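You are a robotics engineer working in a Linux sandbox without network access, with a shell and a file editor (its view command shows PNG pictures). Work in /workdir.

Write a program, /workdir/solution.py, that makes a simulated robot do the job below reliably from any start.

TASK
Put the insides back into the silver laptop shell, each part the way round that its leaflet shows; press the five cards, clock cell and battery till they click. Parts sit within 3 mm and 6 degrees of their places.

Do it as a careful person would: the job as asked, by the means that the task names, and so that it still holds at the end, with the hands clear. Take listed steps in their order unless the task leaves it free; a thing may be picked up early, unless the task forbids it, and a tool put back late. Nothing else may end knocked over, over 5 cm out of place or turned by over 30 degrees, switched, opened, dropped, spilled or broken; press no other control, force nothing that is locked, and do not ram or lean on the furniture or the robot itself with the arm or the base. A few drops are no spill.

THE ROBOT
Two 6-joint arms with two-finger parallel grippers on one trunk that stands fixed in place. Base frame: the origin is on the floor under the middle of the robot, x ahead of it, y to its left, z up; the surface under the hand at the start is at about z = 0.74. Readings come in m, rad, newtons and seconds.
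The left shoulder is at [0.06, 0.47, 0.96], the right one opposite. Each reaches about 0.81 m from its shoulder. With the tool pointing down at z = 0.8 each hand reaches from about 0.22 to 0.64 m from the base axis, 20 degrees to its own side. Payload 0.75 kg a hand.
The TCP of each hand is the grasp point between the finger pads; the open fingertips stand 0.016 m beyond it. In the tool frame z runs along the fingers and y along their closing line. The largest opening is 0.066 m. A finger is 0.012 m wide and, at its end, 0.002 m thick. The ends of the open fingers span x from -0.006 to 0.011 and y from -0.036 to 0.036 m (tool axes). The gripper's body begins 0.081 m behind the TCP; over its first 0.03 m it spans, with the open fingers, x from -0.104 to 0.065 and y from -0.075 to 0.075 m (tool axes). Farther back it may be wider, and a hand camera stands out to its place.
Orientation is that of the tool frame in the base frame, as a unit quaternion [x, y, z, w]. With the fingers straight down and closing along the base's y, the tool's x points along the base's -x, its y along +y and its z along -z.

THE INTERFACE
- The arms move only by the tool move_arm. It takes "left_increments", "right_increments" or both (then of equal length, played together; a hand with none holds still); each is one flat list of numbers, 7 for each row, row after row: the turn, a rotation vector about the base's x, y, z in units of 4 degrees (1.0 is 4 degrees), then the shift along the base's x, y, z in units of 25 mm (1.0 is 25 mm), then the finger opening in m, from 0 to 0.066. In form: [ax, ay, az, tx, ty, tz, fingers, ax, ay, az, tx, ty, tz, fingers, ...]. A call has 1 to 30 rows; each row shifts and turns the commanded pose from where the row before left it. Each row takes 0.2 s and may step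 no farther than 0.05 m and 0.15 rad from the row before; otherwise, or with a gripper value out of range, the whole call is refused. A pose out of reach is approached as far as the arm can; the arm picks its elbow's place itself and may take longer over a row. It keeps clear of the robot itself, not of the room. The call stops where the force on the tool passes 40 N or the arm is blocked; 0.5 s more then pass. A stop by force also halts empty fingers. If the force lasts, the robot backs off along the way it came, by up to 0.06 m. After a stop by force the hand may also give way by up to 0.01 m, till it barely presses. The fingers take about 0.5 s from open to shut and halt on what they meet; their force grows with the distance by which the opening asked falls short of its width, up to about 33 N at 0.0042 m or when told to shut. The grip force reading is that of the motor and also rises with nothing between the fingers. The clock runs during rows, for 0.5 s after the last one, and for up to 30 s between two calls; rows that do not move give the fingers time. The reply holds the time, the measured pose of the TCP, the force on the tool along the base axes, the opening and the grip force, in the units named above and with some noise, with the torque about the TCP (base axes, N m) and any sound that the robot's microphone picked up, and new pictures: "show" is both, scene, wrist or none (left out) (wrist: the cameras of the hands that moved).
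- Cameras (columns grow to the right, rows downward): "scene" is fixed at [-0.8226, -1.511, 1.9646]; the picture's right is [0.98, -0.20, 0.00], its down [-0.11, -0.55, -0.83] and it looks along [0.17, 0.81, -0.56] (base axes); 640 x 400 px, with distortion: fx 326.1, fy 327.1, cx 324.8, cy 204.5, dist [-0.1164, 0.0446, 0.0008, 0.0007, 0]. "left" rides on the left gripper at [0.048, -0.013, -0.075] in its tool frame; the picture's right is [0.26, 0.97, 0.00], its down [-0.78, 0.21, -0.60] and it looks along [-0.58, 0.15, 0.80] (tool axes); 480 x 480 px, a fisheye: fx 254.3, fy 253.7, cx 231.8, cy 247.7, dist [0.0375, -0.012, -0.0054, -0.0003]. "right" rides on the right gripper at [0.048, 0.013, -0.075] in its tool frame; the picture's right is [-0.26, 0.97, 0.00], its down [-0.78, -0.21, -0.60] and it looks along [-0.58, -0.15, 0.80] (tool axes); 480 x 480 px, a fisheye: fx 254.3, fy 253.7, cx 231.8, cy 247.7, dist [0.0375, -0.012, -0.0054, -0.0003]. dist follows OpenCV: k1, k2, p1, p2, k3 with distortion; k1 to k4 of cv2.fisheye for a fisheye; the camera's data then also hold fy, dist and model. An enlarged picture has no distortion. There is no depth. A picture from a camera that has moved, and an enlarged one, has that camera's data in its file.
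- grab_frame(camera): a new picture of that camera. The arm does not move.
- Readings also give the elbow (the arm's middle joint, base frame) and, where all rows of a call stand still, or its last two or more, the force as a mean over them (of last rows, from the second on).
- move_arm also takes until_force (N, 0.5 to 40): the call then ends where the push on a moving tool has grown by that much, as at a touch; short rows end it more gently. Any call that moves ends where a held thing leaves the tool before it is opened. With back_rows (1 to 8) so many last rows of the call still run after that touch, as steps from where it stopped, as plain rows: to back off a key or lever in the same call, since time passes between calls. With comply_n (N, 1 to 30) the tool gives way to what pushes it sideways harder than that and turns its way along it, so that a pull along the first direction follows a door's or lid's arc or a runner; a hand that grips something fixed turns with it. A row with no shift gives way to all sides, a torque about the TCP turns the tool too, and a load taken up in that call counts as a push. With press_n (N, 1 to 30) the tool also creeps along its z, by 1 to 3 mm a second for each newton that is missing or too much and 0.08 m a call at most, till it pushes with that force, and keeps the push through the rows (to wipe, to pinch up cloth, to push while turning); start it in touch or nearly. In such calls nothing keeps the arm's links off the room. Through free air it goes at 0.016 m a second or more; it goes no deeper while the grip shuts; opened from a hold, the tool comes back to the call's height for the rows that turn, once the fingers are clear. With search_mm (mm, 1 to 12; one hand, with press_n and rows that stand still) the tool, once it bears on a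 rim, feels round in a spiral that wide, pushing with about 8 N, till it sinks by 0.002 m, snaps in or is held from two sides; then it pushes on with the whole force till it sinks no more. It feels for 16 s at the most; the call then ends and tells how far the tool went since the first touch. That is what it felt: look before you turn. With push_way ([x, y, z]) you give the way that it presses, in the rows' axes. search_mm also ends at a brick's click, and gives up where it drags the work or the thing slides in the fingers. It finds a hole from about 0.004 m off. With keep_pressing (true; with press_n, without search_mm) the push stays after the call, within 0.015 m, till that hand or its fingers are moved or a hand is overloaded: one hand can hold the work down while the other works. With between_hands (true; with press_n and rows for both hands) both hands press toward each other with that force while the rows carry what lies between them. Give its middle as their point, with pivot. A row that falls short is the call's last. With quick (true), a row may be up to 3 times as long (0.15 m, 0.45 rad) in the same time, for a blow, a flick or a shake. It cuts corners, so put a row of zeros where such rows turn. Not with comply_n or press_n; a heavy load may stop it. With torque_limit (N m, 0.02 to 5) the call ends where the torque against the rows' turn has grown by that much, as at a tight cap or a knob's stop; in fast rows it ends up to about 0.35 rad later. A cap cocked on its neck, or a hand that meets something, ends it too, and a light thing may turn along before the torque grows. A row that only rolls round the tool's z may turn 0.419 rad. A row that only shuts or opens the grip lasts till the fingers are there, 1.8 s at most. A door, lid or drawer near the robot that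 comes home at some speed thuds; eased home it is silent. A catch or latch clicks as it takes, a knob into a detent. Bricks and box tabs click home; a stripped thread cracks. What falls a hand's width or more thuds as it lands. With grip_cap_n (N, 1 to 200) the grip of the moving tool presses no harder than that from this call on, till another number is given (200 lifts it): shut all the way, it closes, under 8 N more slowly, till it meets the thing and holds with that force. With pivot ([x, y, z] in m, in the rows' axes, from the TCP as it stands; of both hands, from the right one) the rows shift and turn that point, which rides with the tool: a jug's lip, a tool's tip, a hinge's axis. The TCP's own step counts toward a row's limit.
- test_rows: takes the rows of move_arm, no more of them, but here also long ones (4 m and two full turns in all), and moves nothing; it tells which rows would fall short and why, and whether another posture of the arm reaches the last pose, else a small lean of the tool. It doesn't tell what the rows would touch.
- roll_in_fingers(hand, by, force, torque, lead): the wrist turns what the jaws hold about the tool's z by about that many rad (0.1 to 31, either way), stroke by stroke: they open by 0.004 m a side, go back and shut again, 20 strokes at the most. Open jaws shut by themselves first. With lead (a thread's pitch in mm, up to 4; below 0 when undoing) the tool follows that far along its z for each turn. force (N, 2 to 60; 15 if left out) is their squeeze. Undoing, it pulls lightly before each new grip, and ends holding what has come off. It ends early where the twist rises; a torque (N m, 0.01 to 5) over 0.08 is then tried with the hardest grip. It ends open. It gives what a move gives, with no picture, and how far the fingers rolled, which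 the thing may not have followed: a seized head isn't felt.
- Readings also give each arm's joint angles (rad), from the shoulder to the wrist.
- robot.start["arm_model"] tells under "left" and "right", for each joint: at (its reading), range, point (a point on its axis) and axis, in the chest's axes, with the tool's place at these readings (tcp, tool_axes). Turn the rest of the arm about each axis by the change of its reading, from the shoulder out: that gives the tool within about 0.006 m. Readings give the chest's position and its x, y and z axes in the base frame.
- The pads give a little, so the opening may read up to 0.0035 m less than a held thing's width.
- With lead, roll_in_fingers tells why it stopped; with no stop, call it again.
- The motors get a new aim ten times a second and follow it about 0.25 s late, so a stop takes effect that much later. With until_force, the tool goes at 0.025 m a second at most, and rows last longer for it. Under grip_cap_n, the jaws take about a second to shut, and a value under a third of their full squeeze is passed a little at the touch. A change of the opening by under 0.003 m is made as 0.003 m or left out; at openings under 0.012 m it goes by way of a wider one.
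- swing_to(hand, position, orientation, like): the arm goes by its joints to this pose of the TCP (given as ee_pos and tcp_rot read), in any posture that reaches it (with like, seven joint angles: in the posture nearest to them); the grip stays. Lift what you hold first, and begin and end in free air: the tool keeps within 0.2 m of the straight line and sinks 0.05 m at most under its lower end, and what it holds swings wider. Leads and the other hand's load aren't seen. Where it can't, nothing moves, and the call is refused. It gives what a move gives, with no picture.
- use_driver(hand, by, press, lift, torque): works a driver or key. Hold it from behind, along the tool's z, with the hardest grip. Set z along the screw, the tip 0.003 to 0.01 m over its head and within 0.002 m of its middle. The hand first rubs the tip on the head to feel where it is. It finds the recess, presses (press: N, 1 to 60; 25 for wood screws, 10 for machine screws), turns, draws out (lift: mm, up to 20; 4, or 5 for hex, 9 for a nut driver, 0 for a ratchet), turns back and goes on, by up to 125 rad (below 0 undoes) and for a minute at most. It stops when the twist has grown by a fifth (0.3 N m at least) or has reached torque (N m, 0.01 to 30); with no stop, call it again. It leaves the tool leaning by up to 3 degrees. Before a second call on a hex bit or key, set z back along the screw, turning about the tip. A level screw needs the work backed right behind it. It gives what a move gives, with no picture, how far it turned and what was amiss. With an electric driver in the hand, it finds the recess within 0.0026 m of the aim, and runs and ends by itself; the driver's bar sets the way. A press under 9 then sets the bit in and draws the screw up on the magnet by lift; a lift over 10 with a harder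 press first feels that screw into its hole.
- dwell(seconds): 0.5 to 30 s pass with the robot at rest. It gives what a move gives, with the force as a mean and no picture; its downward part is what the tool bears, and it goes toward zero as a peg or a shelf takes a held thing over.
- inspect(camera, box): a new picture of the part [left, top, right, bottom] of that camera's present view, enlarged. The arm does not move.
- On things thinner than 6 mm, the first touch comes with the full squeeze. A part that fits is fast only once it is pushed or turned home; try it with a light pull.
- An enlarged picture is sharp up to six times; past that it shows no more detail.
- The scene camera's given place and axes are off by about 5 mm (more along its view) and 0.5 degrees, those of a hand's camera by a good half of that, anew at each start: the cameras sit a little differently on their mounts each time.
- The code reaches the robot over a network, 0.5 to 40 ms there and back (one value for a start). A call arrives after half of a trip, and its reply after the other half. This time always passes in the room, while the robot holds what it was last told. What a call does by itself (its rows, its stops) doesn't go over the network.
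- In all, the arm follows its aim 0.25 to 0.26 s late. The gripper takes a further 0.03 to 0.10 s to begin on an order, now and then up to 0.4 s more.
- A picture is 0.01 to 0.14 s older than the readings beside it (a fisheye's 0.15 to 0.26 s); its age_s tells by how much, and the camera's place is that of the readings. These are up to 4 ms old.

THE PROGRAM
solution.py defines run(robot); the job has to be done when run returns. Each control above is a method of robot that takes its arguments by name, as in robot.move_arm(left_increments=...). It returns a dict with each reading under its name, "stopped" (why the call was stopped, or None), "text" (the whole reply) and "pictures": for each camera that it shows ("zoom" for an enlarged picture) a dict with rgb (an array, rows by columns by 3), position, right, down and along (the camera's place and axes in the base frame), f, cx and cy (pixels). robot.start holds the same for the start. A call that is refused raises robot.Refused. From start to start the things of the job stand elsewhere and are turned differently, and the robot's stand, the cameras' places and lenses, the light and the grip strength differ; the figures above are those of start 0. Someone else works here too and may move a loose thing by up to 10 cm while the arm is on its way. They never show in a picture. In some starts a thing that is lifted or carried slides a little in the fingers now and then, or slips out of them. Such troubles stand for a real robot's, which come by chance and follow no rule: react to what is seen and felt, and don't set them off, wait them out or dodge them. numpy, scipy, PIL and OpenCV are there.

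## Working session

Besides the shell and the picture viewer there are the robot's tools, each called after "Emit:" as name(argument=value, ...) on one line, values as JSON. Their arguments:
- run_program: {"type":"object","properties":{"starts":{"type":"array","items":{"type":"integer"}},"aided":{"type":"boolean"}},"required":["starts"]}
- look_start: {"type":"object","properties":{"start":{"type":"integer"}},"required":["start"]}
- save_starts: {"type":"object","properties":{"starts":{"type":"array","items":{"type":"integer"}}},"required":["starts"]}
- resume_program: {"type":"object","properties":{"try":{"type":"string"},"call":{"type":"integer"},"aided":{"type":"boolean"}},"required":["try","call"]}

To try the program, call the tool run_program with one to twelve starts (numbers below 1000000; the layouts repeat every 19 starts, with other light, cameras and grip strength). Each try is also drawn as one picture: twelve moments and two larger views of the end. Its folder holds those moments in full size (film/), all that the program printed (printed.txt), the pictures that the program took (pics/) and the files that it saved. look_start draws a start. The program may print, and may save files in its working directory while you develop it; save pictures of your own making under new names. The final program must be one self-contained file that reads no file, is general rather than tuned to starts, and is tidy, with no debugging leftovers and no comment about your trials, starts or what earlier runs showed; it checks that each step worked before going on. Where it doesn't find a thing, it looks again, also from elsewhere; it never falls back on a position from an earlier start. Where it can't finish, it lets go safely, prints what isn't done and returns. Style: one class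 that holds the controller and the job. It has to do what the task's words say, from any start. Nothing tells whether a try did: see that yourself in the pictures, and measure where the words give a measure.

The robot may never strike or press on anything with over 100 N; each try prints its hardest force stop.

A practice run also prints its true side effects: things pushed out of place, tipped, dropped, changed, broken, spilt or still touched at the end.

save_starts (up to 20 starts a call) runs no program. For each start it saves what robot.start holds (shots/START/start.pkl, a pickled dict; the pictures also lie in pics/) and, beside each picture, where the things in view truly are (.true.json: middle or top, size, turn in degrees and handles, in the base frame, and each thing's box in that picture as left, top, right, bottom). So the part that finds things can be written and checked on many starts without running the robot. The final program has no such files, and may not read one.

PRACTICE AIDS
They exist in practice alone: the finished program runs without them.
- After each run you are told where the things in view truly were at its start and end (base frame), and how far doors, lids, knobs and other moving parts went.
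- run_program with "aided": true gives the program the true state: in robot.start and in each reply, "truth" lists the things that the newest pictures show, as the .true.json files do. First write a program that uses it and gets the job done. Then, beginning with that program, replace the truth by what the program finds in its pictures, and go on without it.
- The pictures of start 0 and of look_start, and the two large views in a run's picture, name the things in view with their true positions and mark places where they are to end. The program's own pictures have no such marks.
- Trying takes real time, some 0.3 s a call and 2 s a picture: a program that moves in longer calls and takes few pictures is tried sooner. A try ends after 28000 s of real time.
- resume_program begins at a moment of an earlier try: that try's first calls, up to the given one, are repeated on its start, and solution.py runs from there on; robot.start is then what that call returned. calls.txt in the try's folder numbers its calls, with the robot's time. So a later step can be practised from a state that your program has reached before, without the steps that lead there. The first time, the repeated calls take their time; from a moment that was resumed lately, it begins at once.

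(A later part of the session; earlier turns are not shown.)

```bash
cd /workdir; cat src/c_vision.py src/m_motion.py
```

```text
# Seeing. A view is an undistorted picture with its camera's pose; its fourth channel tells what is not hidden.

def project(view, points):
    local = apply(inverse(view.camera), points)
    return local[..., :2] / np.maximum(local[..., 2:], 1e-4) * view.focal + view.centre


def sample(image, pixels):
    pixels = np.clip(pixels, -9, 9999).astype(np.float32)
    return cv2.remap(image, pixels[..., 0], pixels[..., 1], cv2.INTER_LINEAR)


def tones(rgb):
    return np.log(np.asarray(rgb, np.float32) + 14)


def level(solid, z):
    return np.c_[solid.outline, np.full(len(solid.outline), z)]


def corners(solids):
    return np.vstack([level(solid, z) for solid in solids for z in (solid.low, solid.high)])


def daylight(image, before):
    """How far the tones of the mat lie from its own colour; `before` where too little of it shows."""
    red, green, blue = np.moveaxis(image[::3, ::3, :3], 2, 0)
    mat = (blue - red > .25) & (green - red > .12) & (green > 4.3)
    return np.median(image[::3, ::3, :3][mat], 0) - tones(COLOURS['mat']) if mat.mean() > .15 else before


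def make_view(picture, camera, light):
    image = np.dstack([tones(picture['rgb']), np.ones(picture['rgb'].shape[:2], np.float32)])
    return SimpleNamespace(image=image, camera=camera, focal=picture['f'], centre=np.array([picture['cx'], picture['cy']]),
                           light=daylight(image, light))


def hide(view, bodies):
    """The view with convex bodies, given by their corners, marked as hiding what lies behind them."""
    mask = np.ones(view.image.shape[:2], np.uint8)
    for body in bodies:
        outline = np.clip(project(view, body), -2e4, 2e4).astype(np.int32)
        cv2.fillConvexPoly(mask, cv2.convexHull(outline), 0)
    image = view.image.copy()
    image[..., 3] *= mask
    return SimpleNamespace(**{**vars(view), 'image': image})


def cast(eye, points):
    """Where the rays from the eye through the points meet the plane z = 0."""
    return eye[:2] + (points[..., :2] - eye[:2]) * eye[2] / np.maximum(eye[2] - points[..., 2:], 1e-3)


def paint(solids, eye, origin, size, step):
    """The face seen at each cell of the plane z = 0: 2 i + 1 on top of solid i, 2 i + 2 on its side, else 0."""
    faces = np.zeros(np.ceil(size[::-1] / step).astype(int) + 1, np.int16)
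    levels = sorted({z for solid in solids for z in (solid.low, solid.high)})

    def fill(points, face):
        outline = np.rint((cast(eye, points) - origin) / step * 8).astype(np.int32)
        cv2.fillConvexPoly(faces, cv2.convexHull(outline), face, shift=3)

    for below, above in zip(levels[:1] + levels, levels):
        for index, solid in enumerate(solids):
            if solid.low <= below < above <= solid.high:
                fill(np.vstack([level(solid, below), level(solid, above)]), 2 * index + 2)
        for index, solid in enumerate(solids):
            if solid.high == above:
                fill(level(solid, above), 2 * index + 1)
    return faces


def edges(solids):
    """Start, end and solid of all level edges, and whether each is an upper one."""
    rings = [(index, level(solid, z), z == solid.high) for index, solid in enumerate(solids) for z in dict.fromkeys((solid.high, solid.low))]
    return (np.vstack([ring for _, ring, _ in rings]), np.vstack([np.roll(ring, -1, 0) for _, ring, _ in rings]),
            np.concatenate([[index] * len(ring) for index, ring, _ in rings]),
            np.concatenate([[upper] * len(ring) for _, ring, upper in rings]))


PROFILE = 4


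def match_edges(solids, place, view, step, reach):
    """For points on the visible edges: how well the picture agrees at each shift across the edge, in steps."""
    start, end, owner, upper = edges(solids)
    length = norm(end - start)
    ends = np.cumsum(length)
    at = np.arange(step, ends[-1], np.clip(ends[-1] / 1200, 2 * step, 7 * step))
    edge = np.searchsorted(ends, at)
    share = 1 - (ends[edge] - at) / length[edge]
    points = start[edge] + (end - start)[edge] * share[:, None]
    normals = np.cross(unit(end - start), UP)[edge]
    eye = apply(inverse(place), view.camera[:3, 3])
    keep = sample(view.image[..., 3], project(view, apply(place, points))[None])[0] > .99
    keep &= (upper[edge] | (((eye - points) * normals).sum(1) > 0)) & (norm(eye - points) < 2.5 * (eye[2] - points[:, 2]))
    if keep.sum() < 8:
        return None
    edge, share, points, normals = edge[keep], share[keep], points[keep], normals[keep]
    spots = cast(eye, points)
    origin = spots.min(0) - (PROFILE + 3) * step
    faces = paint(solids, eye, origin, np.ptp(spots, axis=0) + (2 * PROFILE + 6) * step, step / 3)
    fine = np.arange(-3 * PROFILE - 3, 3 * PROFILE + 4)
    cells = np.rint((spots - origin)[:, None] * 3 / step + fine[:, None] * normals[:, None, :2]).astype(int)
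    faces = faces[cells[..., 1], cells[..., 0]]
    keep = (faces[:, 3 * PROFILE + 1] - 1) // 2 == owner[edge]
    if keep.sum() < 8:
        return None
    edge, share, points, normals, spots, faces = (values[keep] for values in (edge, share, points, normals, spots, faces))

    pixel = np.median(norm(eye - points)) / view.focal
    image = cv2.GaussianBlur(view.image, (0, 0), max(.5, .7 * step / pixel))
    shifts = np.arange(-reach - PROFILE, reach + PROFILE + 1)
    line = np.c_[spots, np.zeros(len(spots))][:, None] + shifts[:, None] * normals[:, None] * step
    real = np.mean([sample(image, project(view, apply(place, line + np.cross(normals, UP)[:, None] * step * side)))
                    for side in (-1, 0, 1)], 0)
    palette = tones([(0, 0, 0)] + [np.multiply(COLOURS[solid.colour], shade) for solid in solids for shade in (1, .45)])
    drawn = palette[faces]
    tops = faces[:, 3:-3:3] % 2 == 1
    drawn += np.median((real[:, reach:-reach, :3] - drawn[:, 3:-3:3])[tops], 0) if tops.any() else 0
    mirrors = np.array([False] + [solid.colour == 'metal' for solid in solids for _ in SIDES])[faces]
    sheen = palette[faces] + (np.median(real[:, :reach + 2, :3].mean(2), 1)[:, None] - palette[faces].mean(2))[..., None]
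    drawn = np.where(mirrors[..., None], sheen, drawn)
    drawn = np.where(((faces == 0) | mirrors & (faces % 2 == 0))[..., None], real[:, -3:, :3].mean(1)[:, None], drawn)
    drawn = gaussian_filter1d(drawn, 2.6, axis=1)[:, 3:-3:3]

    taper = np.hanning(2 * PROFILE + 2)[1:-1]
    expected = np.diff(drawn, axis=1)
    found = sliding_window_view(np.diff(real[..., :3], axis=1), 2 * PROFILE, axis=1)
    contrast = np.einsum('ntc,ntc,t->n', expected, expected, taper)[:, None]
    energy = np.einsum('nkct,nkct,t->nk', found, found, taper)
    scores = np.einsum('ntc,nkct,t->nk', expected, found, taper) / np.sqrt((contrast + 1e-6) * (energy + .03 * contrast + 4e-4))
    clear = sliding_window_view(real[..., 3], 2 * PROFILE + 1, axis=1)[..., 1:-1].min(2) > .95
    keep = clear[:, reach] & (contrast[:, 0] > np.where(mirrors.any(1), .003, .012))
    depth = eye[2] - points[:, 2:]
    pull = (normals + UP * ((points - eye) * normals).sum(1)[:, None] / depth) * eye[2] / depth / step
    return SimpleNamespace(scores=(scores * clear)[keep], rows=np.c_[pull, np.cross(points, pull)][keep], owner=owner[edge][keep],
                           edge=edge[keep], share=share[keep], points=points[keep]) if keep.sum() >= 8 else None


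def pick_peaks(scores, expected, spread):
    """The best shift near the expected one in each row of scores, and its score."""
    reach, rows = scores.shape[1] // 2, np.arange(len(scores))
    before, middle, after = scores[:, :-2], scores[:, 1:-1], scores[:, 2:]
    shifts = np.arange(1 - reach, reach) + np.clip((after - before) / np.maximum(4 * middle - 2 * before - 2 * after, 1e-6), -.5, .5)
    peaks = np.where((middle >= before) & (middle > after), np.maximum(middle, 0), 0)
    best = np.argmax(peaks ** 3 / (1 + ((shifts - expected[:, None]) / spread) ** 2), 1)
    return shifts[rows, best], peaks[rows, best]


def best_slide(scores, rows, doubt):
    """The shift and turn in the plane, out of a lattice of them, that brings the most edges into agreement."""
    reach = scores.shape[1] // 2
    span = np.minimum(reach / np.maximum(np.percentile(np.abs(rows), 90, axis=0), 1e-9), 2.5 * doubt)
    lattice = np.mgrid[-1:1:13j, -1:1:13j, 0:1, 0:1, 0:1, -1:1:9j].reshape(6, -1).T * span
    shifts = np.clip(np.rint(lattice @ rows.T).astype(int), -reach - 1, reach + 1)
    gains = np.pad(np.maximum(scores, 0) ** 3, ((0, 0), (1, 1)))
    return lattice[np.argmax(gains[np.arange(len(rows)), shifts + reach + 1].sum(1) - np.square(lattice / doubt).sum(1) / 2)]


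def fit(solids, guess, views, doubt, error=4 * MM):
    """Fits a shape's pose to its edges in the views. `doubt` is the guess's spread along and about its own axes."""
    finest = max(.2 * MM, min(1.25 * apply(inverse(guess), view.camera[:3, 3])[2] / view.focal for view in views))
    coarsest = max(error / 8, finest)
    steps = np.geomspace(coarsest, finest, int(np.log(coarsest / finest) / np.log(2.2) + 1.9))
    place, prior = guess, np.diag(1 / np.square(doubt))
    for stage, step in enumerate([coarsest, *steps[1:], finest]):
        matches = [match for view in views for match in [match_edges(solids, place, view, step, 6 if stage else 10)] if match]
        if not matches:
            return SimpleNamespace(pose=guess, quality=0, count=0, information=np.zeros((6, 6)))
        scores, rows, owner = (np.concatenate([getattr(match, key) for match in matches]) for key in ('scores', 'rows', 'owner'))
        back = difference(inverse(place) @ guess, np.eye(4))
        change = np.zeros(6) if stage else best_slide(scores, rows, np.array(doubt))
        for spread in (3, 3, 2, 2, 1.5, 1, .8, .8):
            shifts, peaks = pick_peaks(scores, rows @ change, spread)
            weights = np.clip(2 * peaks - .7, 0, 1) / (1 + ((shifts - rows @ change) / spread) ** 2) ** 2 / (2 + len(rows) / 100)
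            information = rows.T * weights @ rows
            change = np.linalg.solve(information + prior, rows.T * weights @ shifts + prior @ back)
        place = place @ nudged(np.eye(4), change)
    agrees = (peaks > .55) & (np.abs(shifts - rows @ change) < 1.8)
    weights = 1 / np.sqrt(np.bincount(owner)[owner] + 4)
    return SimpleNamespace(pose=place, quality=agrees @ weights / weights.sum(), count=agrees.sum(), information=information)


def refit(solids, guess, views, doubt, error=4 * MM):
    """A fit that, as long as it comes out poor, is begun anew from beside the guess."""
    best = fit(solids, guess, views, doubt, error)
    for x, y in ((1, 0), (-1, 0), (0, 1), (0, -1)):
        if best.quality < .75:
            again = fit(solids, guess @ flat(.7 * error * x, .7 * error * y, 0), views, doubt, error / 2)
            best = again if again.quality * again.count > best.quality * best.count else best
    return best


SHINY = ('silver', 'steel', 'metal', 'chrome', 'brass', 'black', 'soot')
HUES = np.float32([[1 / 3, 1, 0], [1 / 3, -1, -1], [1 / 3, 0, 1]])


def survey(view, centre, half, step):
    """The view on a level square round a point: how much each cell is like each colour, the light taken from the mat."""
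    line = np.arange(-half, half, step)
    image = cv2.GaussianBlur(view.image, (0, 0), max(.3, .4 * step * view.focal / norm(view.camera[:3, 3] - centre)))
    image = sample(image, project(view, centre + np.dstack([*np.meshgrid(line, line), np.zeros((len(line), len(line)))])))
    seen = image[..., 3] > .99
    features = (image[..., :3] - view.light) @ HUES
    likeness = {}
    for name, colour in COLOURS.items():
        hue = tones(colour) @ HUES
        apart = (features - hue) / np.float32([.3 if name in SHINY else .22, *(.06 + .12 * norm(hue[1:])) * np.array([1, 1.3])])
        likeness[name] = seen / (1 + np.square(apart).sum(2) / 5) ** 2
    likeness[''] = np.maximum(likeness['mat'], likeness['pink'])
    return SimpleNamespace(likeness=likeness, seen=seen, origin=centre - (half, half, 0), step=step)


@cache
def stencils(kind, step):
    """For each turn of a shape and each of its colours: plus where the colour should be, minus round about."""
    solids = SHAPES[kind]
    radius = norm(corners(solids)[:, :2]).max()
    cells = 2 * int(radius / step + 4.5) + 1
    middle = (4 * cells - 1) / 2
    faces = paint(solids, UP * 99, np.full(2, -middle * step / 4), np.full(2, cells * step), step / 4)[:4 * cells, :4 * cells]
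    names = np.array([''] + [solid.colour for solid in solids for _ in SIDES])[faces]
    around = cv2.dilate(np.uint8(faces > 0), np.ones((25, 25))) > 0
    areas = {name: around & (names == name) for name in sorted(set(names.flat)) if (names == name).sum() > 16 * 14}
    shares = np.sqrt([area.sum() for area in areas.values()])
    weights = np.dstack([area / area.sum() - .7 * (around & ~area) / (around & ~area).sum() for area in areas.values()])
    weights = 16 * weights.astype(np.float32)
    yaws = np.linspace(0, 360, 4 * int(radius / step * .7 + 1), endpoint=False) if kind != 'cell' else [0.]
    turned = [cv2.warpAffine(weights, cv2.getRotationMatrix2D((middle, middle), -yaw, 1), weights.shape[:2]) for yaw in yaws]
    turned = [cv2.split(cv2.resize(stencil, (cells, cells), interpolation=cv2.INTER_AREA)) for stencil in turned]
    return list(areas), shares / shares.sum(), np.radians(yaws), turned


def search(kind, plan, count=2):
    """The places in a survey that look most like a kind of thing, as (score, x, y, yaw)."""
    radius = norm(corners(SHAPES[kind])[:, :2]).max()
    shrink = max(1, int(np.sqrt(radius * .7 * MM) / 2.2 / plan.step + .5))
    step = plan.step * shrink
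    names, shares, yaws, turned = stencils(kind, round(step, 5))
    size = len(plan.likeness['']) // shrink
    layers = [np.pad(cv2.resize(plan.likeness[name][:size * shrink, :size * shrink], (size, size), interpolation=cv2.INTER_AREA),
                     len(turned[0][0]) // 2) for name in names]
    scores = np.array([sum(share * np.log(.08 + np.maximum(cv2.matchTemplate(layer, stencil, cv2.TM_CCORR), 0))
                           for layer, stencil, share in zip(layers, stencil_set, shares)) for stencil_set in turned])
    best, found = np.exp(scores.max(0)), []
    for _ in range(count):
        row, column = np.unravel_index(best.argmax(), best.shape)
        found.append((best[row, column], *(plan.origin[:2] + np.array([column, row]) * step + (step - plan.step) / 2),
                      yaws[scores[:, row, column].argmax()]))
        cv2.circle(best, (int(column), int(row)), int(radius / step * .7), -1, -1)
    return found


WIDEST = .066
TABLE = .74
TIP = pose((.003, 0, .0165))
LENS = {'left': np.array([.045, -.013, -.0915]), 'right': np.array([.045, .013, -.0915])}
LANDMARKS = MM * np.array([(-115, 80, 8), (110, 85, 8), (-115, -25, 8), (135, -90, 8), (55, -80, 8), (45, 45, 8), (-80, -95, 8)])
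POSTURES = (0, 5), (0, -20), (0, 42), (70, 18), (140, -8), (-70, 30), (-140, -8), (0, 30), (35, 42)
ERROR_SPREAD = np.r_[np.tile([.02, .01, .01, .04, .04, .04, .003, .003, .003, .006, .006, .006], 2), .1, .1, .001, .0002, .0002, .2]
SWEEP = (.29, .13), (.48, .11), (.67, .11), (.67, .32), (.48, .32), (.29, .32), (.29, .53), (.48, .53), (.67, .53)
PARKED = {hand: pose((.3, SHOULDER[hand][1], .93), tool_axes(0)) for hand in HANDS}


class Setback(Exception):
    """A step that did not work out."""


class LaptopAssembler:
    def __init__(self, robot):
        self.robot = robot
        self.reading = robot.start
        self.offsets = {hand: np.zeros(6) for hand in HANDS}
        self.mount = {hand: np.eye(4) for hand in HANDS}
        self.optics = {hand: (picture['f'], (picture['cx'], picture['cy']), self.lens(hand, picture))
                       for hand in HANDS for picture in [robot.start['pictures'][hand]]}
        self.table = TABLE
        self.shell = SimpleNamespace(kind='shell', solids=SHAPES['shell'], pose=None)
        self.parts = []
        for kind, base, x, y, z, yaw in STEPS:
            base = next(thing for thing in (self.shell, *self.parts) if thing.kind == base)
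            self.parts.append(SimpleNamespace(kind=kind, solids=SHAPES[kind], pose=None, base=base, placed=False, clicked=False,
                                              trouble='what it lies on is not in place', lying=None,
                                              home=flat(x * MM, y * MM, z * MM, yaw * DEG)))
        self.clutter = []
        self.mat = None
        self.clicks = 0
        self.held = {hand: None for hand in HANDS}
        self.light = {hand: 0 for hand in HANDS}
        self.blur = {hand: 5 * MM for hand in HANDS}
        self.opening = {hand: WIDEST for hand in HANDS}
        self.aim = {hand: self.joints(hand) + slack(hand, self.joints(hand))[0] for hand in HANDS}

    # Moving. All poses are those of the point between the fingertips.

    def joints(self, hand):
        rough = np.array(self.reading[hand + '_joint angles'])[[0, 1, 3, 4, 5, 6]] * MIRROR[hand]
        tool = pose(self.reading[hand + '_ee_pos'], Rotation.from_quat(self.reading[hand + '_tcp_rot']).as_matrix())
        fine = backward(hand, tool, rough)
        return fine if np.abs(fine - rough).max() < .03 else rough

    def tip(self, hand):
        return forward(hand, self.joints(hand) + self.offsets[hand])[0] @ TIP

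    def solve(self, hand, tip, near=None):
        return backward(hand, tip @ inverse(TIP), near) - self.offsets[hand]

    def line(self, hand, goals, pace, start=None, near=None):
        """Joint angles along straight lines through the goals, one set for each row."""
        start, path = (self.tip(hand), [self.joints(hand)]) if start is None else (start, [near])
        for goal in goals:
            step = difference(goal, start)
            count = int(max(norm(step[:3]) / pace, norm(step[3:]) / min(.11, 10 * pace))) + 1
            for share in np.arange(1, count + 1) / count:
                path.append(self.solve(hand, nudged(start, step * share), path[-1]))
                if np.isnan(path[-1]).any():
                    raise Setback('out of reach')
            start = goal
        return path[1:]

    def play(self, hand, path, push=None, opening=None, wait=0, free=True, **options):
        """Follows joint angles, aiming ahead by the joints' sag and friction and by the force to push with."""
        if opening is not None:
            self.opening[hand] = float(np.clip(opening, 0, WIDEST))
        start = before = self.joints(hand)
        sense, aims = np.zeros(6), []
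        for q, force in zip(path, np.broadcast_to(np.zeros(3) if push is None else push, (len(path), 3))):
            sense = np.clip(sense + (q - before) / .0007, -1, 1)
            sag, band = slack(hand, q)
            aims.append(q + sag + band * sense + force @ forward(hand, q)[1][:3] / STIFFNESS)
            before = q
        stopped = self.send(hand, aims + [aims[-1] if aims else self.aim[hand]] * wait, options)
        q = self.joints(hand)
        sag, band = slack(hand, q)
        if free and not stopped:
            slid = (q - start) * sense > .0015
            lead = self.aim[hand] - q - sag
            self.aim[hand] = self.aim[hand] + .7 * (np.where(slid, band * sense, np.clip(lead, -band, band)) - lead)
        return stopped

    def send(self, hand, aims, options):
        rows, before = [], forward(hand, self.aim[hand])[0]
        for aim in aims:
            after = forward(hand, aim)[0]
            step = difference(after, before)
            count = int(max(norm(step[:3]) / .048, norm(step[3:]) / .145)) + 1
            rows += [[*step[3:] / count / (4 * DEG), *step[:3] / count / .025, self.opening[hand]]] * count
            before = after
        for first in range(0, len(rows), 30):
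            increments = [float(value) for row in rows[first:first + 30] for value in row]
            self.reading = self.robot.move_arm(**{hand + '_increments': increments}, **options)
            self.clicks += any(sound in self.reading['text'] for sound in ('snap', 'click'))
            if self.reading['stopped']:
                self.aim[hand] = self.joints(hand)
                if self.held[hand] and 'left the tool' in self.reading['stopped']:
                    self.lose(hand)
                return self.reading['stopped']
        self.aim[hand] = aims[-1]

    def move(self, hand, *goals, pace=.02, **options):
        return self.play(hand, self.line(hand, goals, pace), **options)

    def steering(self, hand, goal):
        """What the held part, or else the fingertips, lack to a goal in x, y, z and turn, and the joint steps for each of these.
        The shoulder does the upright part, and the wrist, which has the least friction, the rest."""
        place = self.tip(hand) @ self.held[hand].place if self.held[hand] else self.tip(hand)
        tool, jacobian = forward(hand, self.joints(hand) + self.offsets[hand])
        jacobian[:3] += np.cross(jacobian[3:].T, (place - tool)[:3, 3]).T
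        steps, rows = np.eye(6)[:, [1, 3, 4, 5]], [0, 1, 2, 5]
        return difference(goal, place)[rows], steps @ np.linalg.inv((jacobian @ steps)[rows])

    def bearing(self, hand):
        """The upward force that the shoulder feels, its own friction included."""
        force = np.array(self.reading.get(hand + '_mean force', self.reading[hand + '_ft_force']))
        lever = apply(self.tip(hand), (0, 0, -HAND)) - SHOULDER[hand]
        return force[2] - lever[2] * (force[:2] @ lever[:2]) / (lever[:2] @ lever[:2])

    def hover(self, hand, tip):
        """Comes down slowly to a pose; gives the bearing beyond which the hand can be taken to touch something."""
        self.move(hand, tip, pace=.004, wait=2)
        return self.bearing(hand) + 2.5

    def lower(self, hand, goal, stop, rim, touch):
        """Lets the hand down to a height over a goal, or till it touches, and gives the height reached.
        It is lined up with the goal by the time that it passes the height of a rim."""
        patience = 5
        for _ in range(40):
            miss, steps = self.steering(hand, goal)
            height = -miss[2]
            if height < stop + .4 * MM or self.bearing(hand) > touch:
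                break
            sink = min(height - stop, max(1.1 * MM, (height - (rim if height > rim - 1.5 * MM else max(stop, 0))) / 2))
            if height < rim - 1.5 * MM and self.held[hand]:
                miss *= 0
            elif patience and rim < height < rim + 2.5 * MM and norm(miss[:2]) + .02 * abs(miss[3]) > .45 * MM:
                sink, patience = 0, patience - 1
            self.send(hand, [self.aim[hand] + steps @ (miss * (.7, .7, 0, .7) - (0, 0, sink, 0))] * 3, {})
        return height

    def hop(self, hand, goal, rise):
        """Lifts the hand a little and leaves it ready to come down toward a goal."""
        miss, steps = self.steering(hand, goal)
        aim = self.aim[hand] + steps @ (miss * (1, 1, 0, 1) + (0, 0, rise, 0))
        over = aim + steps[:, 2] * 1.5 * MM - 2 * slack(hand, self.joints(hand))[1] * (0, 1, 0, 0, 0, 0)
        self.send(hand, [over, over, (over + aim) / 2, aim, aim, aim], {})

    def allowed(self, hand, tips, margin=.02):
        """Whether the arm reaches poses with its gripper clear of the table and of the robot's own stand."""
        body = apply(tips, BODY[[0, 8, 60, 68, 1, 9, 61, 69]])
        return ((body[..., 2].min(-1) > self.table + .028) & (tips[..., 0, 3] > .175)
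                & np.all((body[..., 0] > .16) | (body[..., 2] > .93), -1) & (leeway(self.solve(hand, tips)) > margin))

    def raised(self, hand, tip, height):
        """A pose with the hand and its load above a height, drawn in as far as the arm's reach needs."""
        hold = self.held[hand]
        lowest = np.vstack([*fingers(tip, self.opening[hand]), *([apply(tip @ hold.place, corners(hold.part.solids))] if hold else [])])
        inward = unit((SHOULDER[hand] - tip[:3, 3]) * (1, 1, 0))
        for back in np.arange(0, .15, .005):
            goal = shifted(tip, UP * max(0, height - lowest[:, 2].min()) + inward * back)
            if leeway(self.solve(hand, goal)) > -.01:
                return goal
        return tip

    def arc(self, hand, start, goal, first, height):
        """Joint angles along a straight line above a height, with the wrist turning the way that its joints allow."""
        last = self.solve(hand, goal)
        if np.isnan(last).any():
            raise Setback('out of reach')
        count = int(max(norm(goal[:3, 3] - start[:3, 3]) / .035, np.abs(last - first).max() / .12)) + 1
        path = []
        for share in np.arange(1, count + 1) / count:
            q = first + share * (last - first)
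            axes = forward(hand, q + self.offsets[hand])[0][:3, :3]
            straight = self.solve(hand, self.raised(hand, pose(start[:3, 3] + share * (goal - start)[:3, 3], axes), height), q)
            path.append(straight if leeway(straight) > -.01 else q)
        return path

    def travel(self, hand, goal, **options):
        """Takes a hand to a pose, above everything on the table and with the other hand out of the way."""
        other = HANDS[hand == 'left']
        if norm(self.tip(other)[:2, 3] - goal[:2, 3]) < .36 and norm(self.tip(other)[:3, 3] - PARKED[other][:3, 3]) > .05:
            self.travel(other, PARKED[other])
        start = self.tip(hand)
        step = difference(goal, start)
        if norm(step[:2]) < .012 and norm(step[3:]) < .15:
            return self.move(hand, goal, **options)
        route, hold = np.linspace(start[:2, 3], goal[:2, 3], 20), self.held[hand]
        reach = .12 + (norm(corners(hold.part.solids)).max() if hold else .08)
        height = max([self.table + (.042 if hold else .075)] + [
            apply(thing.pose, corners(thing.solids))[:, 2].max() + .018 for thing in self.things(*self.clutter)
            if norm(route - thing.pose[:2, 3]).min() < reach])
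        first, last = (self.raised(hand, tip, height) for tip in (start, goal))
        path = self.line(hand, [first], .015) if first[2, 3] > start[2, 3] else []
        path += self.arc(hand, first, last, path[-1] if path else self.joints(hand), height)
        path += self.line(hand, [goal], .015, last, path[-1]) if last[2, 3] > goal[2, 3] else []
        if self.play(hand, path, **options):
            raise Setback('the %s arm was stopped on its way' % hand)
```

```bash
cd /workdir; cat src/n_look.py src/o_find.py src/p_plan.py
```

```text
    # Looking.

    def lens(self, hand, picture):
        """The pose of a picture's camera relative to the fingertips, before calibration."""
        axes = np.transpose([picture['right'], picture['down'], picture['along']])
        return pose(LENS[hand], forward(hand, self.joints(hand))[0][:3, :3].T @ axes)

    def snapshot(self, hand, point, size):
        """An enlarged view round a point from where the hand is now."""
        (focal, centre, lens), tip = self.optics[hand], self.tip(hand)
        ray = apply(inverse(tip @ self.mount[hand] @ lens), point)
        half = np.clip(focal * np.arctan(size / 2 / norm(ray)), 45, 200)
        middle = centre + unit(ray[:2]) * focal * np.arctan2(norm(ray[:2]), ray[2])
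        middle = np.clip(middle, half, 480 - half)
        picture = self.robot.inspect(camera=hand, box=[int(edge) for edge in (*(middle - half), *(middle + half))])['pictures']['zoom']
        joints, given = self.joints(hand), self.lens(hand, picture)
        view = make_view(picture, tip @ self.mount[hand] @ given, self.light[hand])
        view.hand, view.joints, view.given, view.point, self.light[hand] = hand, joints, given, point, view.light
        return hide(view, fingers(tip, self.reading[hand + '_finger_gap'], self.blur[hand]))

    def look(self, point, size, hands=HANDS, distance=.12, wish=None, tilt=.15):
        """Moves a hand's camera over a point and takes a view. `wish` is a heading, from straight out, and a lean."""
        options = []
        for hand in hands:
            outward = np.arctan2(*(point - SHOULDER[hand])[1::-1])
            wished = tool_axes(outward + wish[0] * DEG, wish[1] * DEG) if wish else None
            for heading in outward + np.radians([0, 35, -35, 70, -70, 105, -105, 140, -140]):
                for lean in np.radians([-20, -8, 5, 18, 30, 42]):
                    axes = tool_axes(heading, lean)
                    ray = axes @ (-np.sin(tilt), 0, np.cos(tilt))
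                    tip = point - axes @ LENS[hand] - ray * max(distance, size * .9)
                    tip = pose(tip + ray / ray[2] * max(0, self.table + .058 - tip[2]), axes)
                    if self.allowed(hand, tip, .05):
                        travel = norm(self.solve(hand, tip) - self.joints(hand))
                        options.append((norm(turn_vector(axes @ wished.T)) if wish else np.arccos(-ray[2]) + .1 * travel, hand, tip))
        if not options:
            raise Setback('no place to look from')
        _, hand, tip = min(options, key=lambda option: option[0])
        self.travel(hand, tip, wait=3, opening=WIDEST)
        return self.snapshot(hand, point, size)

    def find_shell(self, hand):
        """A first view of the whole shell, and the shell's pose in it."""
        for x, y in ((.39, .04), (.45, -.1), (.45, .18), (.3, 0)):
            point = np.array([x, y, self.table + .006])
            view = self.look(point, .42, [hand], tilt=.1)
            fits = [fit(SHAPES['shell'], flat(x, y, self.table, yaw + half), [view], [.02] * 3 + [.06] * 3, .025)
                    for _, x, y, yaw in search('shell', survey(view, point, .33, .003), 3) for half in (0, np.pi)]
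            best = max(fits, key=lambda found: found.quality * found.count)
            if best.quality > .65 and best.count > 120:
                return view, best
        raise Setback('the shell was not found')

    def calibrate(self):
        """Finds the shell, the joints' offsets and the cameras' mounts from views of the shell in many postures."""
        sightings, errors = [], np.zeros(30)
        for hand in HANDS:
            sightings.append(self.find_shell(hand))
            origin = self.shell.pose if hand != HANDS[0] else flat(*sightings[0][1].pose[:2, 3], TABLE, yaw_of(sightings[0][1].pose))
            errors = self.adjust(sightings, errors * (np.arange(30) < 24), origin)
            marks = apply(self.shell.pose, LANDMARKS)
            marks = marks[np.argsort(norm(marks - SHOULDER[hand]))]
            for mark, wish in zip(marks[[1, 0, 2, 3, 0, 1, 0, 4, 2]], POSTURES):
                view = self.look(mark, .16, [hand], wish=wish)
                found = fit(SHAPES['shell'], self.shell.pose, [view], [.005] * 3 + [.02] * 3, 3 * MM + 2.5 * self.blur[hand])
                if found.quality > .65 and found.count > 80:
                    sightings.append((view, found))
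                    errors = self.adjust(sightings, errors, origin)
                    self.blur[hand] = max(.5 * MM, .65 * self.blur[hand])
            if self.blur[hand] > .6 * MM:
                raise Setback('the %s arm could not be calibrated' % hand)

    def adjust(self, sightings, errors, origin):
        """Solves for both arms' joint offsets and camera mounts and for the shell's shift from `origin`."""
        measured = []
        for view, found in sightings:
            camera = inverse(found.pose) @ view.camera
            focus = pose(camera[:3, 3] - camera[:3, 2] * camera[2, 3] / camera[2, 2])
            lever = np.eye(6)
            lever[:3, 3:] = np.cross(focus[:3, 3], np.eye(3))
            spread = lever @ np.linalg.inv(found.information + np.eye(6)) @ lever.T + np.diag([.3 * MM] * 3 + [.0015] * 3) ** 2
            measured.append((view, inverse(camera) @ focus, inverse(focus), np.linalg.inv(np.linalg.cholesky(spread))))

        def unpack(values, hand):
            first, place = 12 * HANDS.index(hand), pose(LENS[hand])
            return values[first:first + 6], nudged(place, values[first + 6:first + 12]) @ inverse(place)

        def misses(values):
            arms, shell = {hand: unpack(values, hand) for hand in HANDS}, inverse(nudged(origin, values[24:]))
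            return np.concatenate([values / ERROR_SPREAD] + [
                weight @ difference(back @ shell @ forward(view.hand, view.joints + arms[view.hand][0])[0] @ TIP
                                    @ arms[view.hand][1] @ view.given @ focus, np.eye(4))
                for view, focus, back, weight in measured])

        errors = least_squares(misses, errors, loss='soft_l1', f_scale=2, x_scale=.001, ftol=1e-4).x
        for hand in HANDS:
            self.offsets[hand], self.mount[hand] = unpack(errors, hand)
        self.shell.pose = nudged(origin, errors[24:])
        self.table = self.shell.pose[2, 3]
        return errors

    # Finding the parts.

    def things(self, *without):
        """Everything that is known to lie on the table."""
        without = [*without, *(hold.part for hold in self.held.values() if hold)]
        return [thing for thing in (self.shell, *self.parts, *self.clutter)
                if thing.pose is not None and all(thing is not other for other in without)]

    def masked(self, views, part):
        """The views without what stands in front of a part."""
        low = corners(part.solids)[:, 2].min() + (part.pose[2, 3] if part.pose is not None else self.table)
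        over = [thing for thing in self.things(part) if thing.pose[2, 3] > low + MM or thing.kind == 'hinge']
        bodies = [apply(thing.pose, corners([solid])) for thing in over for solid in thing.solids]
        return [hide(view, [body for body in bodies if apply(inverse(view.camera), body)[:, 2].min() > .01]) for view in views]

    def recognise(self, kind, guess, views, error, method=fit):
        """The best fit of a kind of part near a guess, whichever way round it lies."""
        tilt = .1 if kind == 'pipe' else .03
        doubt = [error, error, .004, tilt, tilt, .1 if kind != 'cell' else .001]
        length, width, _ = np.ptp(corners(SHAPES[kind]), axis=0)
        turns = 1 if kind in EQUAL_TURNS or 'upright' in kind else 4 if abs(length - width) < .0045 else 2
        return max((method(SHAPES[kind], guess @ flat(0, 0, 0, 2 * np.pi * k / turns), views, doubt, error) for k in range(turns)),
                   key=lambda found: found.quality)

    def spot(self, part, views):
        """Seeks a part in wide views, passing over the places where other parts are known to be."""
        candidates = [(*candidate, view) for view in views for candidate in search(part.kind, view.plan)]
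        others = [other for other in self.things(part) if other.kind == part.kind or other.kind in THIN and part.kind in THIN]
        tried, best = [other.pose[:2, 3] for other in others], None
        for score, x, y, yaw, view in sorted(candidates, key=lambda candidate: -candidate[0]):
            if score < .33 or best and score < best.score or len(tried) > len(others) + 5:
                break
            if any(norm(spot - (x, y)) < .02 for spot in tried) or cv2.pointPolygonTest(self.mat, (x, y), True) < -.06:
                continue
            tried.append(np.array([x, y]))
            point, eye = np.array([x, y, view.point[2]]), view.camera[:3, 3]
            near = sorted((other for other in views if np.abs(project(other, point) - 240).max() < 220),
                          key=lambda other: unit(point - other.camera[:3, 3])[2])[:3]
            under = self.surface(point, part)
            for z in (under, self.table + PEDESTAL) if part.kind in THIN and under > self.table else (under,):
                middle = eye + (point - eye) * (eye[2] - z - part.solids[0].high) / (eye[2] - point[2])
                found = self.recognise(part.kind, flat(*middle[:2], z, yaw), near, .005)
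                found.score = score * min(1, found.quality / .75)
                if found.quality > .45 and (not best or (found.score, found.quality) > (best.score, best.quality)):
                    best = found
        if best and best.score > (.5 if part.kind == 'cell' else .36):
            part.pose = best.pose
            return True
        return False

    def surface(self, point, *without):
        """The height of whatever lies under a point."""
        heights = self.table + np.arange(0, .03, .001)
        free = clearance(np.array([[(*point[:2], z)] for z in heights]), self.things(*without)) > 0
        return heights[np.argmax(free)]

    def overview(self, x, y):
        view = self.look(np.array([x, y, self.table + .008]), .38, [HANDS[int(y < 0)]], distance=.3, tilt=0)
        view.plan = survey(view, view.point, .19, .001)
        return view

    def sweep(self):
        """Looks over the whole table and finds the parts that are not in their places."""
        views = [self.overview(x, y * side) for side in SIDES for x, y in SWEEP]
        self.chart(views)
        loose = [part for part in self.parts if not part.placed and not part.lying]
        for part in loose:
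            part.pose = None
        for part in sorted(loose, key=lambda part: -norm(corners(part.solids)).max()):
            self.spot(part, views)

    def chart(self, views):
        """Finds the mat, the pink pads and the leaflet."""
        step, origin = .004, np.array([.1, -.8])
        shares, total = np.zeros((2, 400, 400)), np.full((400, 400), 1e-9)
        for view in views:
            plan = survey(view, np.array([.9, 0, self.table]), .8, step)
            ground = np.dstack([*np.meshgrid(*(origin[:, None] + np.arange(400) * step)), np.full((400, 400), self.table)])
            weight = plan.seen * unit(ground - view.camera[:3, 3])[..., 2] ** 16
            shares += weight * [plan.likeness['mat'], plan.likeness['pink']]
            total += weight

        def patches(mask, size):
            mask = cv2.morphologyEx(np.uint8(mask), cv2.MORPH_OPEN, np.ones((size, size)))
            outlines = cv2.findContours(mask, cv2.RETR_EXTERNAL, cv2.CHAIN_APPROX_SIMPLE)[0]
            return [origin + outline[:, 0] * step for outline in outlines if cv2.contourArea(outline) > 200]

        def thing(kind, outline, slabs):
            outline = cv2.convexHull(np.float32(outline))[:, 0] / MM
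            solids = join(prism(outline + (back, 0), 0, high, 'white') for back, high in slabs)
            return SimpleNamespace(kind=kind, solids=solids, pose=flat(0, 0, self.table))

        mat, pink = shares / total > .35
        self.mat = cv2.convexHull(np.float32(np.vstack(patches(mat, 7))))
        inside = cv2.fillConvexPoly(np.zeros((400, 400), np.uint8), np.int32((self.mat - origin) / step), 1) > 0
        pink = cv2.morphologyEx(np.uint8(pink & inside), cv2.MORPH_CLOSE, np.ones((5, 5))) > 0
        high = PEDESTAL / MM if all(part.placed for part in self.parts if part.kind in THIN) else 5.5
        self.clutter = [thing('pad', cv2.boxPoints(cv2.minAreaRect(np.float32(outline))), [(0, high)]) for outline in patches(pink, 3)]
        self.clutter += [thing('leaflet', outline, [(.3 * high - 12, high) for high in range(40, 360, 40)])
                         for outline in patches(inside & ~mat & ~pink & (total > 1e-6), 17) if outline[:, 0].min() > .6]

    # Planning.

    def strain(self, hand, tips):
        """How awkward poses are for an arm and for its camera; infinite where it cannot take them."""
        above = flat(0, 0, .03) @ tips
        spare = np.minimum(leeway(self.solve(hand, tips)), leeway(self.solve(hand, above)) + .05)
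        slant = np.arccos(tips[..., 2, :3] @ unit(LENS[hand]))
        cost = .08 / np.maximum(spare, .01) + np.square(np.maximum(0, slant / DEG - 40) / 15)
        return np.where((spare > .05) & self.allowed(hand, tips), cost, np.inf)

    def crowding(self, part, place, options):
        """The cost of each grip on a part at a place, from the room that the fingers have there."""
        room = clearance(apply(place, options.points), self.things(part))
        return np.where(room > .1 * MM, .8 * MM / (np.maximum(room, 0) + .5 * MM), np.inf)

    def strains(self, places, options):
        """The strain by place, hand and grip."""
        return np.stack([self.strain(hand, places[..., None, :, :] @ options.tips) for hand in HANDS], -2)

    def efforts(self, part, place, options):
        return self.strains(place, options) + self.crowding(part, place, options)

    def free_places(self, part):
        """Poses where a part could be put down for a while, on the mat or on the shell's floor."""
        places = []
        for x in np.arange(.23, .68, .03):
            for y in np.arange(-.35, .45, .03):
                aside = np.abs(apply(inverse(self.shell.pose), (x, y, self.table))[:2]) - (.185, .1225)
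                if cv2.pointPolygonTest(self.mat, (x, y), True) > .045:
                    places += [flat(x, y, self.table + (.004 if aside.max() < -.02 else 0), yaw) for yaw in np.arange(12) * 30 * DEG]
        places = np.array(places)
        points = apply(places, footprint(part.solids, max(.008, norm(corners(part.solids)).max() / 5))) * (1, 1, 0)
        floor = SimpleNamespace(solids=self.shell.solids[1:], pose=self.shell.pose)
        free = clearance(points + UP * (self.table - .01), [floor, *self.things(part, self.shell)]) > .007
        free &= (places[:, 2, 3] > self.table) | (clearance(points + UP * (self.table - .01), [self.shell]) > .007)
        return places[free]

    def route(self, part, options, taking, direct=True):
        """The cheapest next leg of a part's way: a hand, a grip, and the place to put it down at (None for its own)."""
        homes = [part.home @ flat(0, 0, 0, yaw * DEG) for yaw in EQUAL_TURNS.get(part.kind, [0])]
        costs = taking + np.array([self.efforts(part, part.base.pose @ home, options) for home in homes]) + (0 if direct else np.inf)
        turned, hand, grip = np.unravel_index(costs.argmin(), costs.shape)
        best = SimpleNamespace(cost=costs.min(), hand=HANDS[hand], grip=grip, relay=None, home=homes[turned])
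        detour = 6 if part.kind in THIN else 3
        if best.cost > detour + 2 and np.isfinite(taking).any():
            later = grips(part.kind)
            giving = np.min([self.efforts(part, part.base.pose @ home, later) for home in homes], 0) + later.costs
            places = self.free_places(part)
            hopes = np.concatenate([(self.strains(some, options) + taking).min((1, 2)) + (self.strains(some, later) + giving).min((1, 2))
                                    for some in np.array_split(places, len(places) // 40 + 1)])
            for place in places[np.argsort(hopes)[:20]]:
                costs = taking + self.efforts(part, place, options)
                cost = costs.min() + (self.efforts(part, place, later) + giving).min() + detour
                if cost < best.cost:
                    hand, grip = np.unravel_index(costs.argmin(), costs.shape)
                    best = SimpleNamespace(cost=cost, hand=HANDS[hand], grip=grip, relay=place)
        best.tip, best.width = options.tips[best.grip], options.widths[best.grip]
        return best

    def plan(self, part):
        """How to take a part and where to; a part that cannot be pinched squarely is first fetched with a skew grip."""
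        for askew in ((0,), (-28, -14, 14, 28)):
            options = grips(part.kind, askew)
            taking = self.efforts(part, part.pose, options) + options.costs
            keep = np.flatnonzero(np.isfinite(taking).any(0))
            if len(keep):
                options = SimpleNamespace(**{key: values[keep] for key, values in vars(options).items()})
                leg = self.route(part, options, taking[:, keep], 0 in askew)
                if np.isfinite(leg.cost):
                    return leg
        raise Setback('no way to take it and to put it in its place')
```

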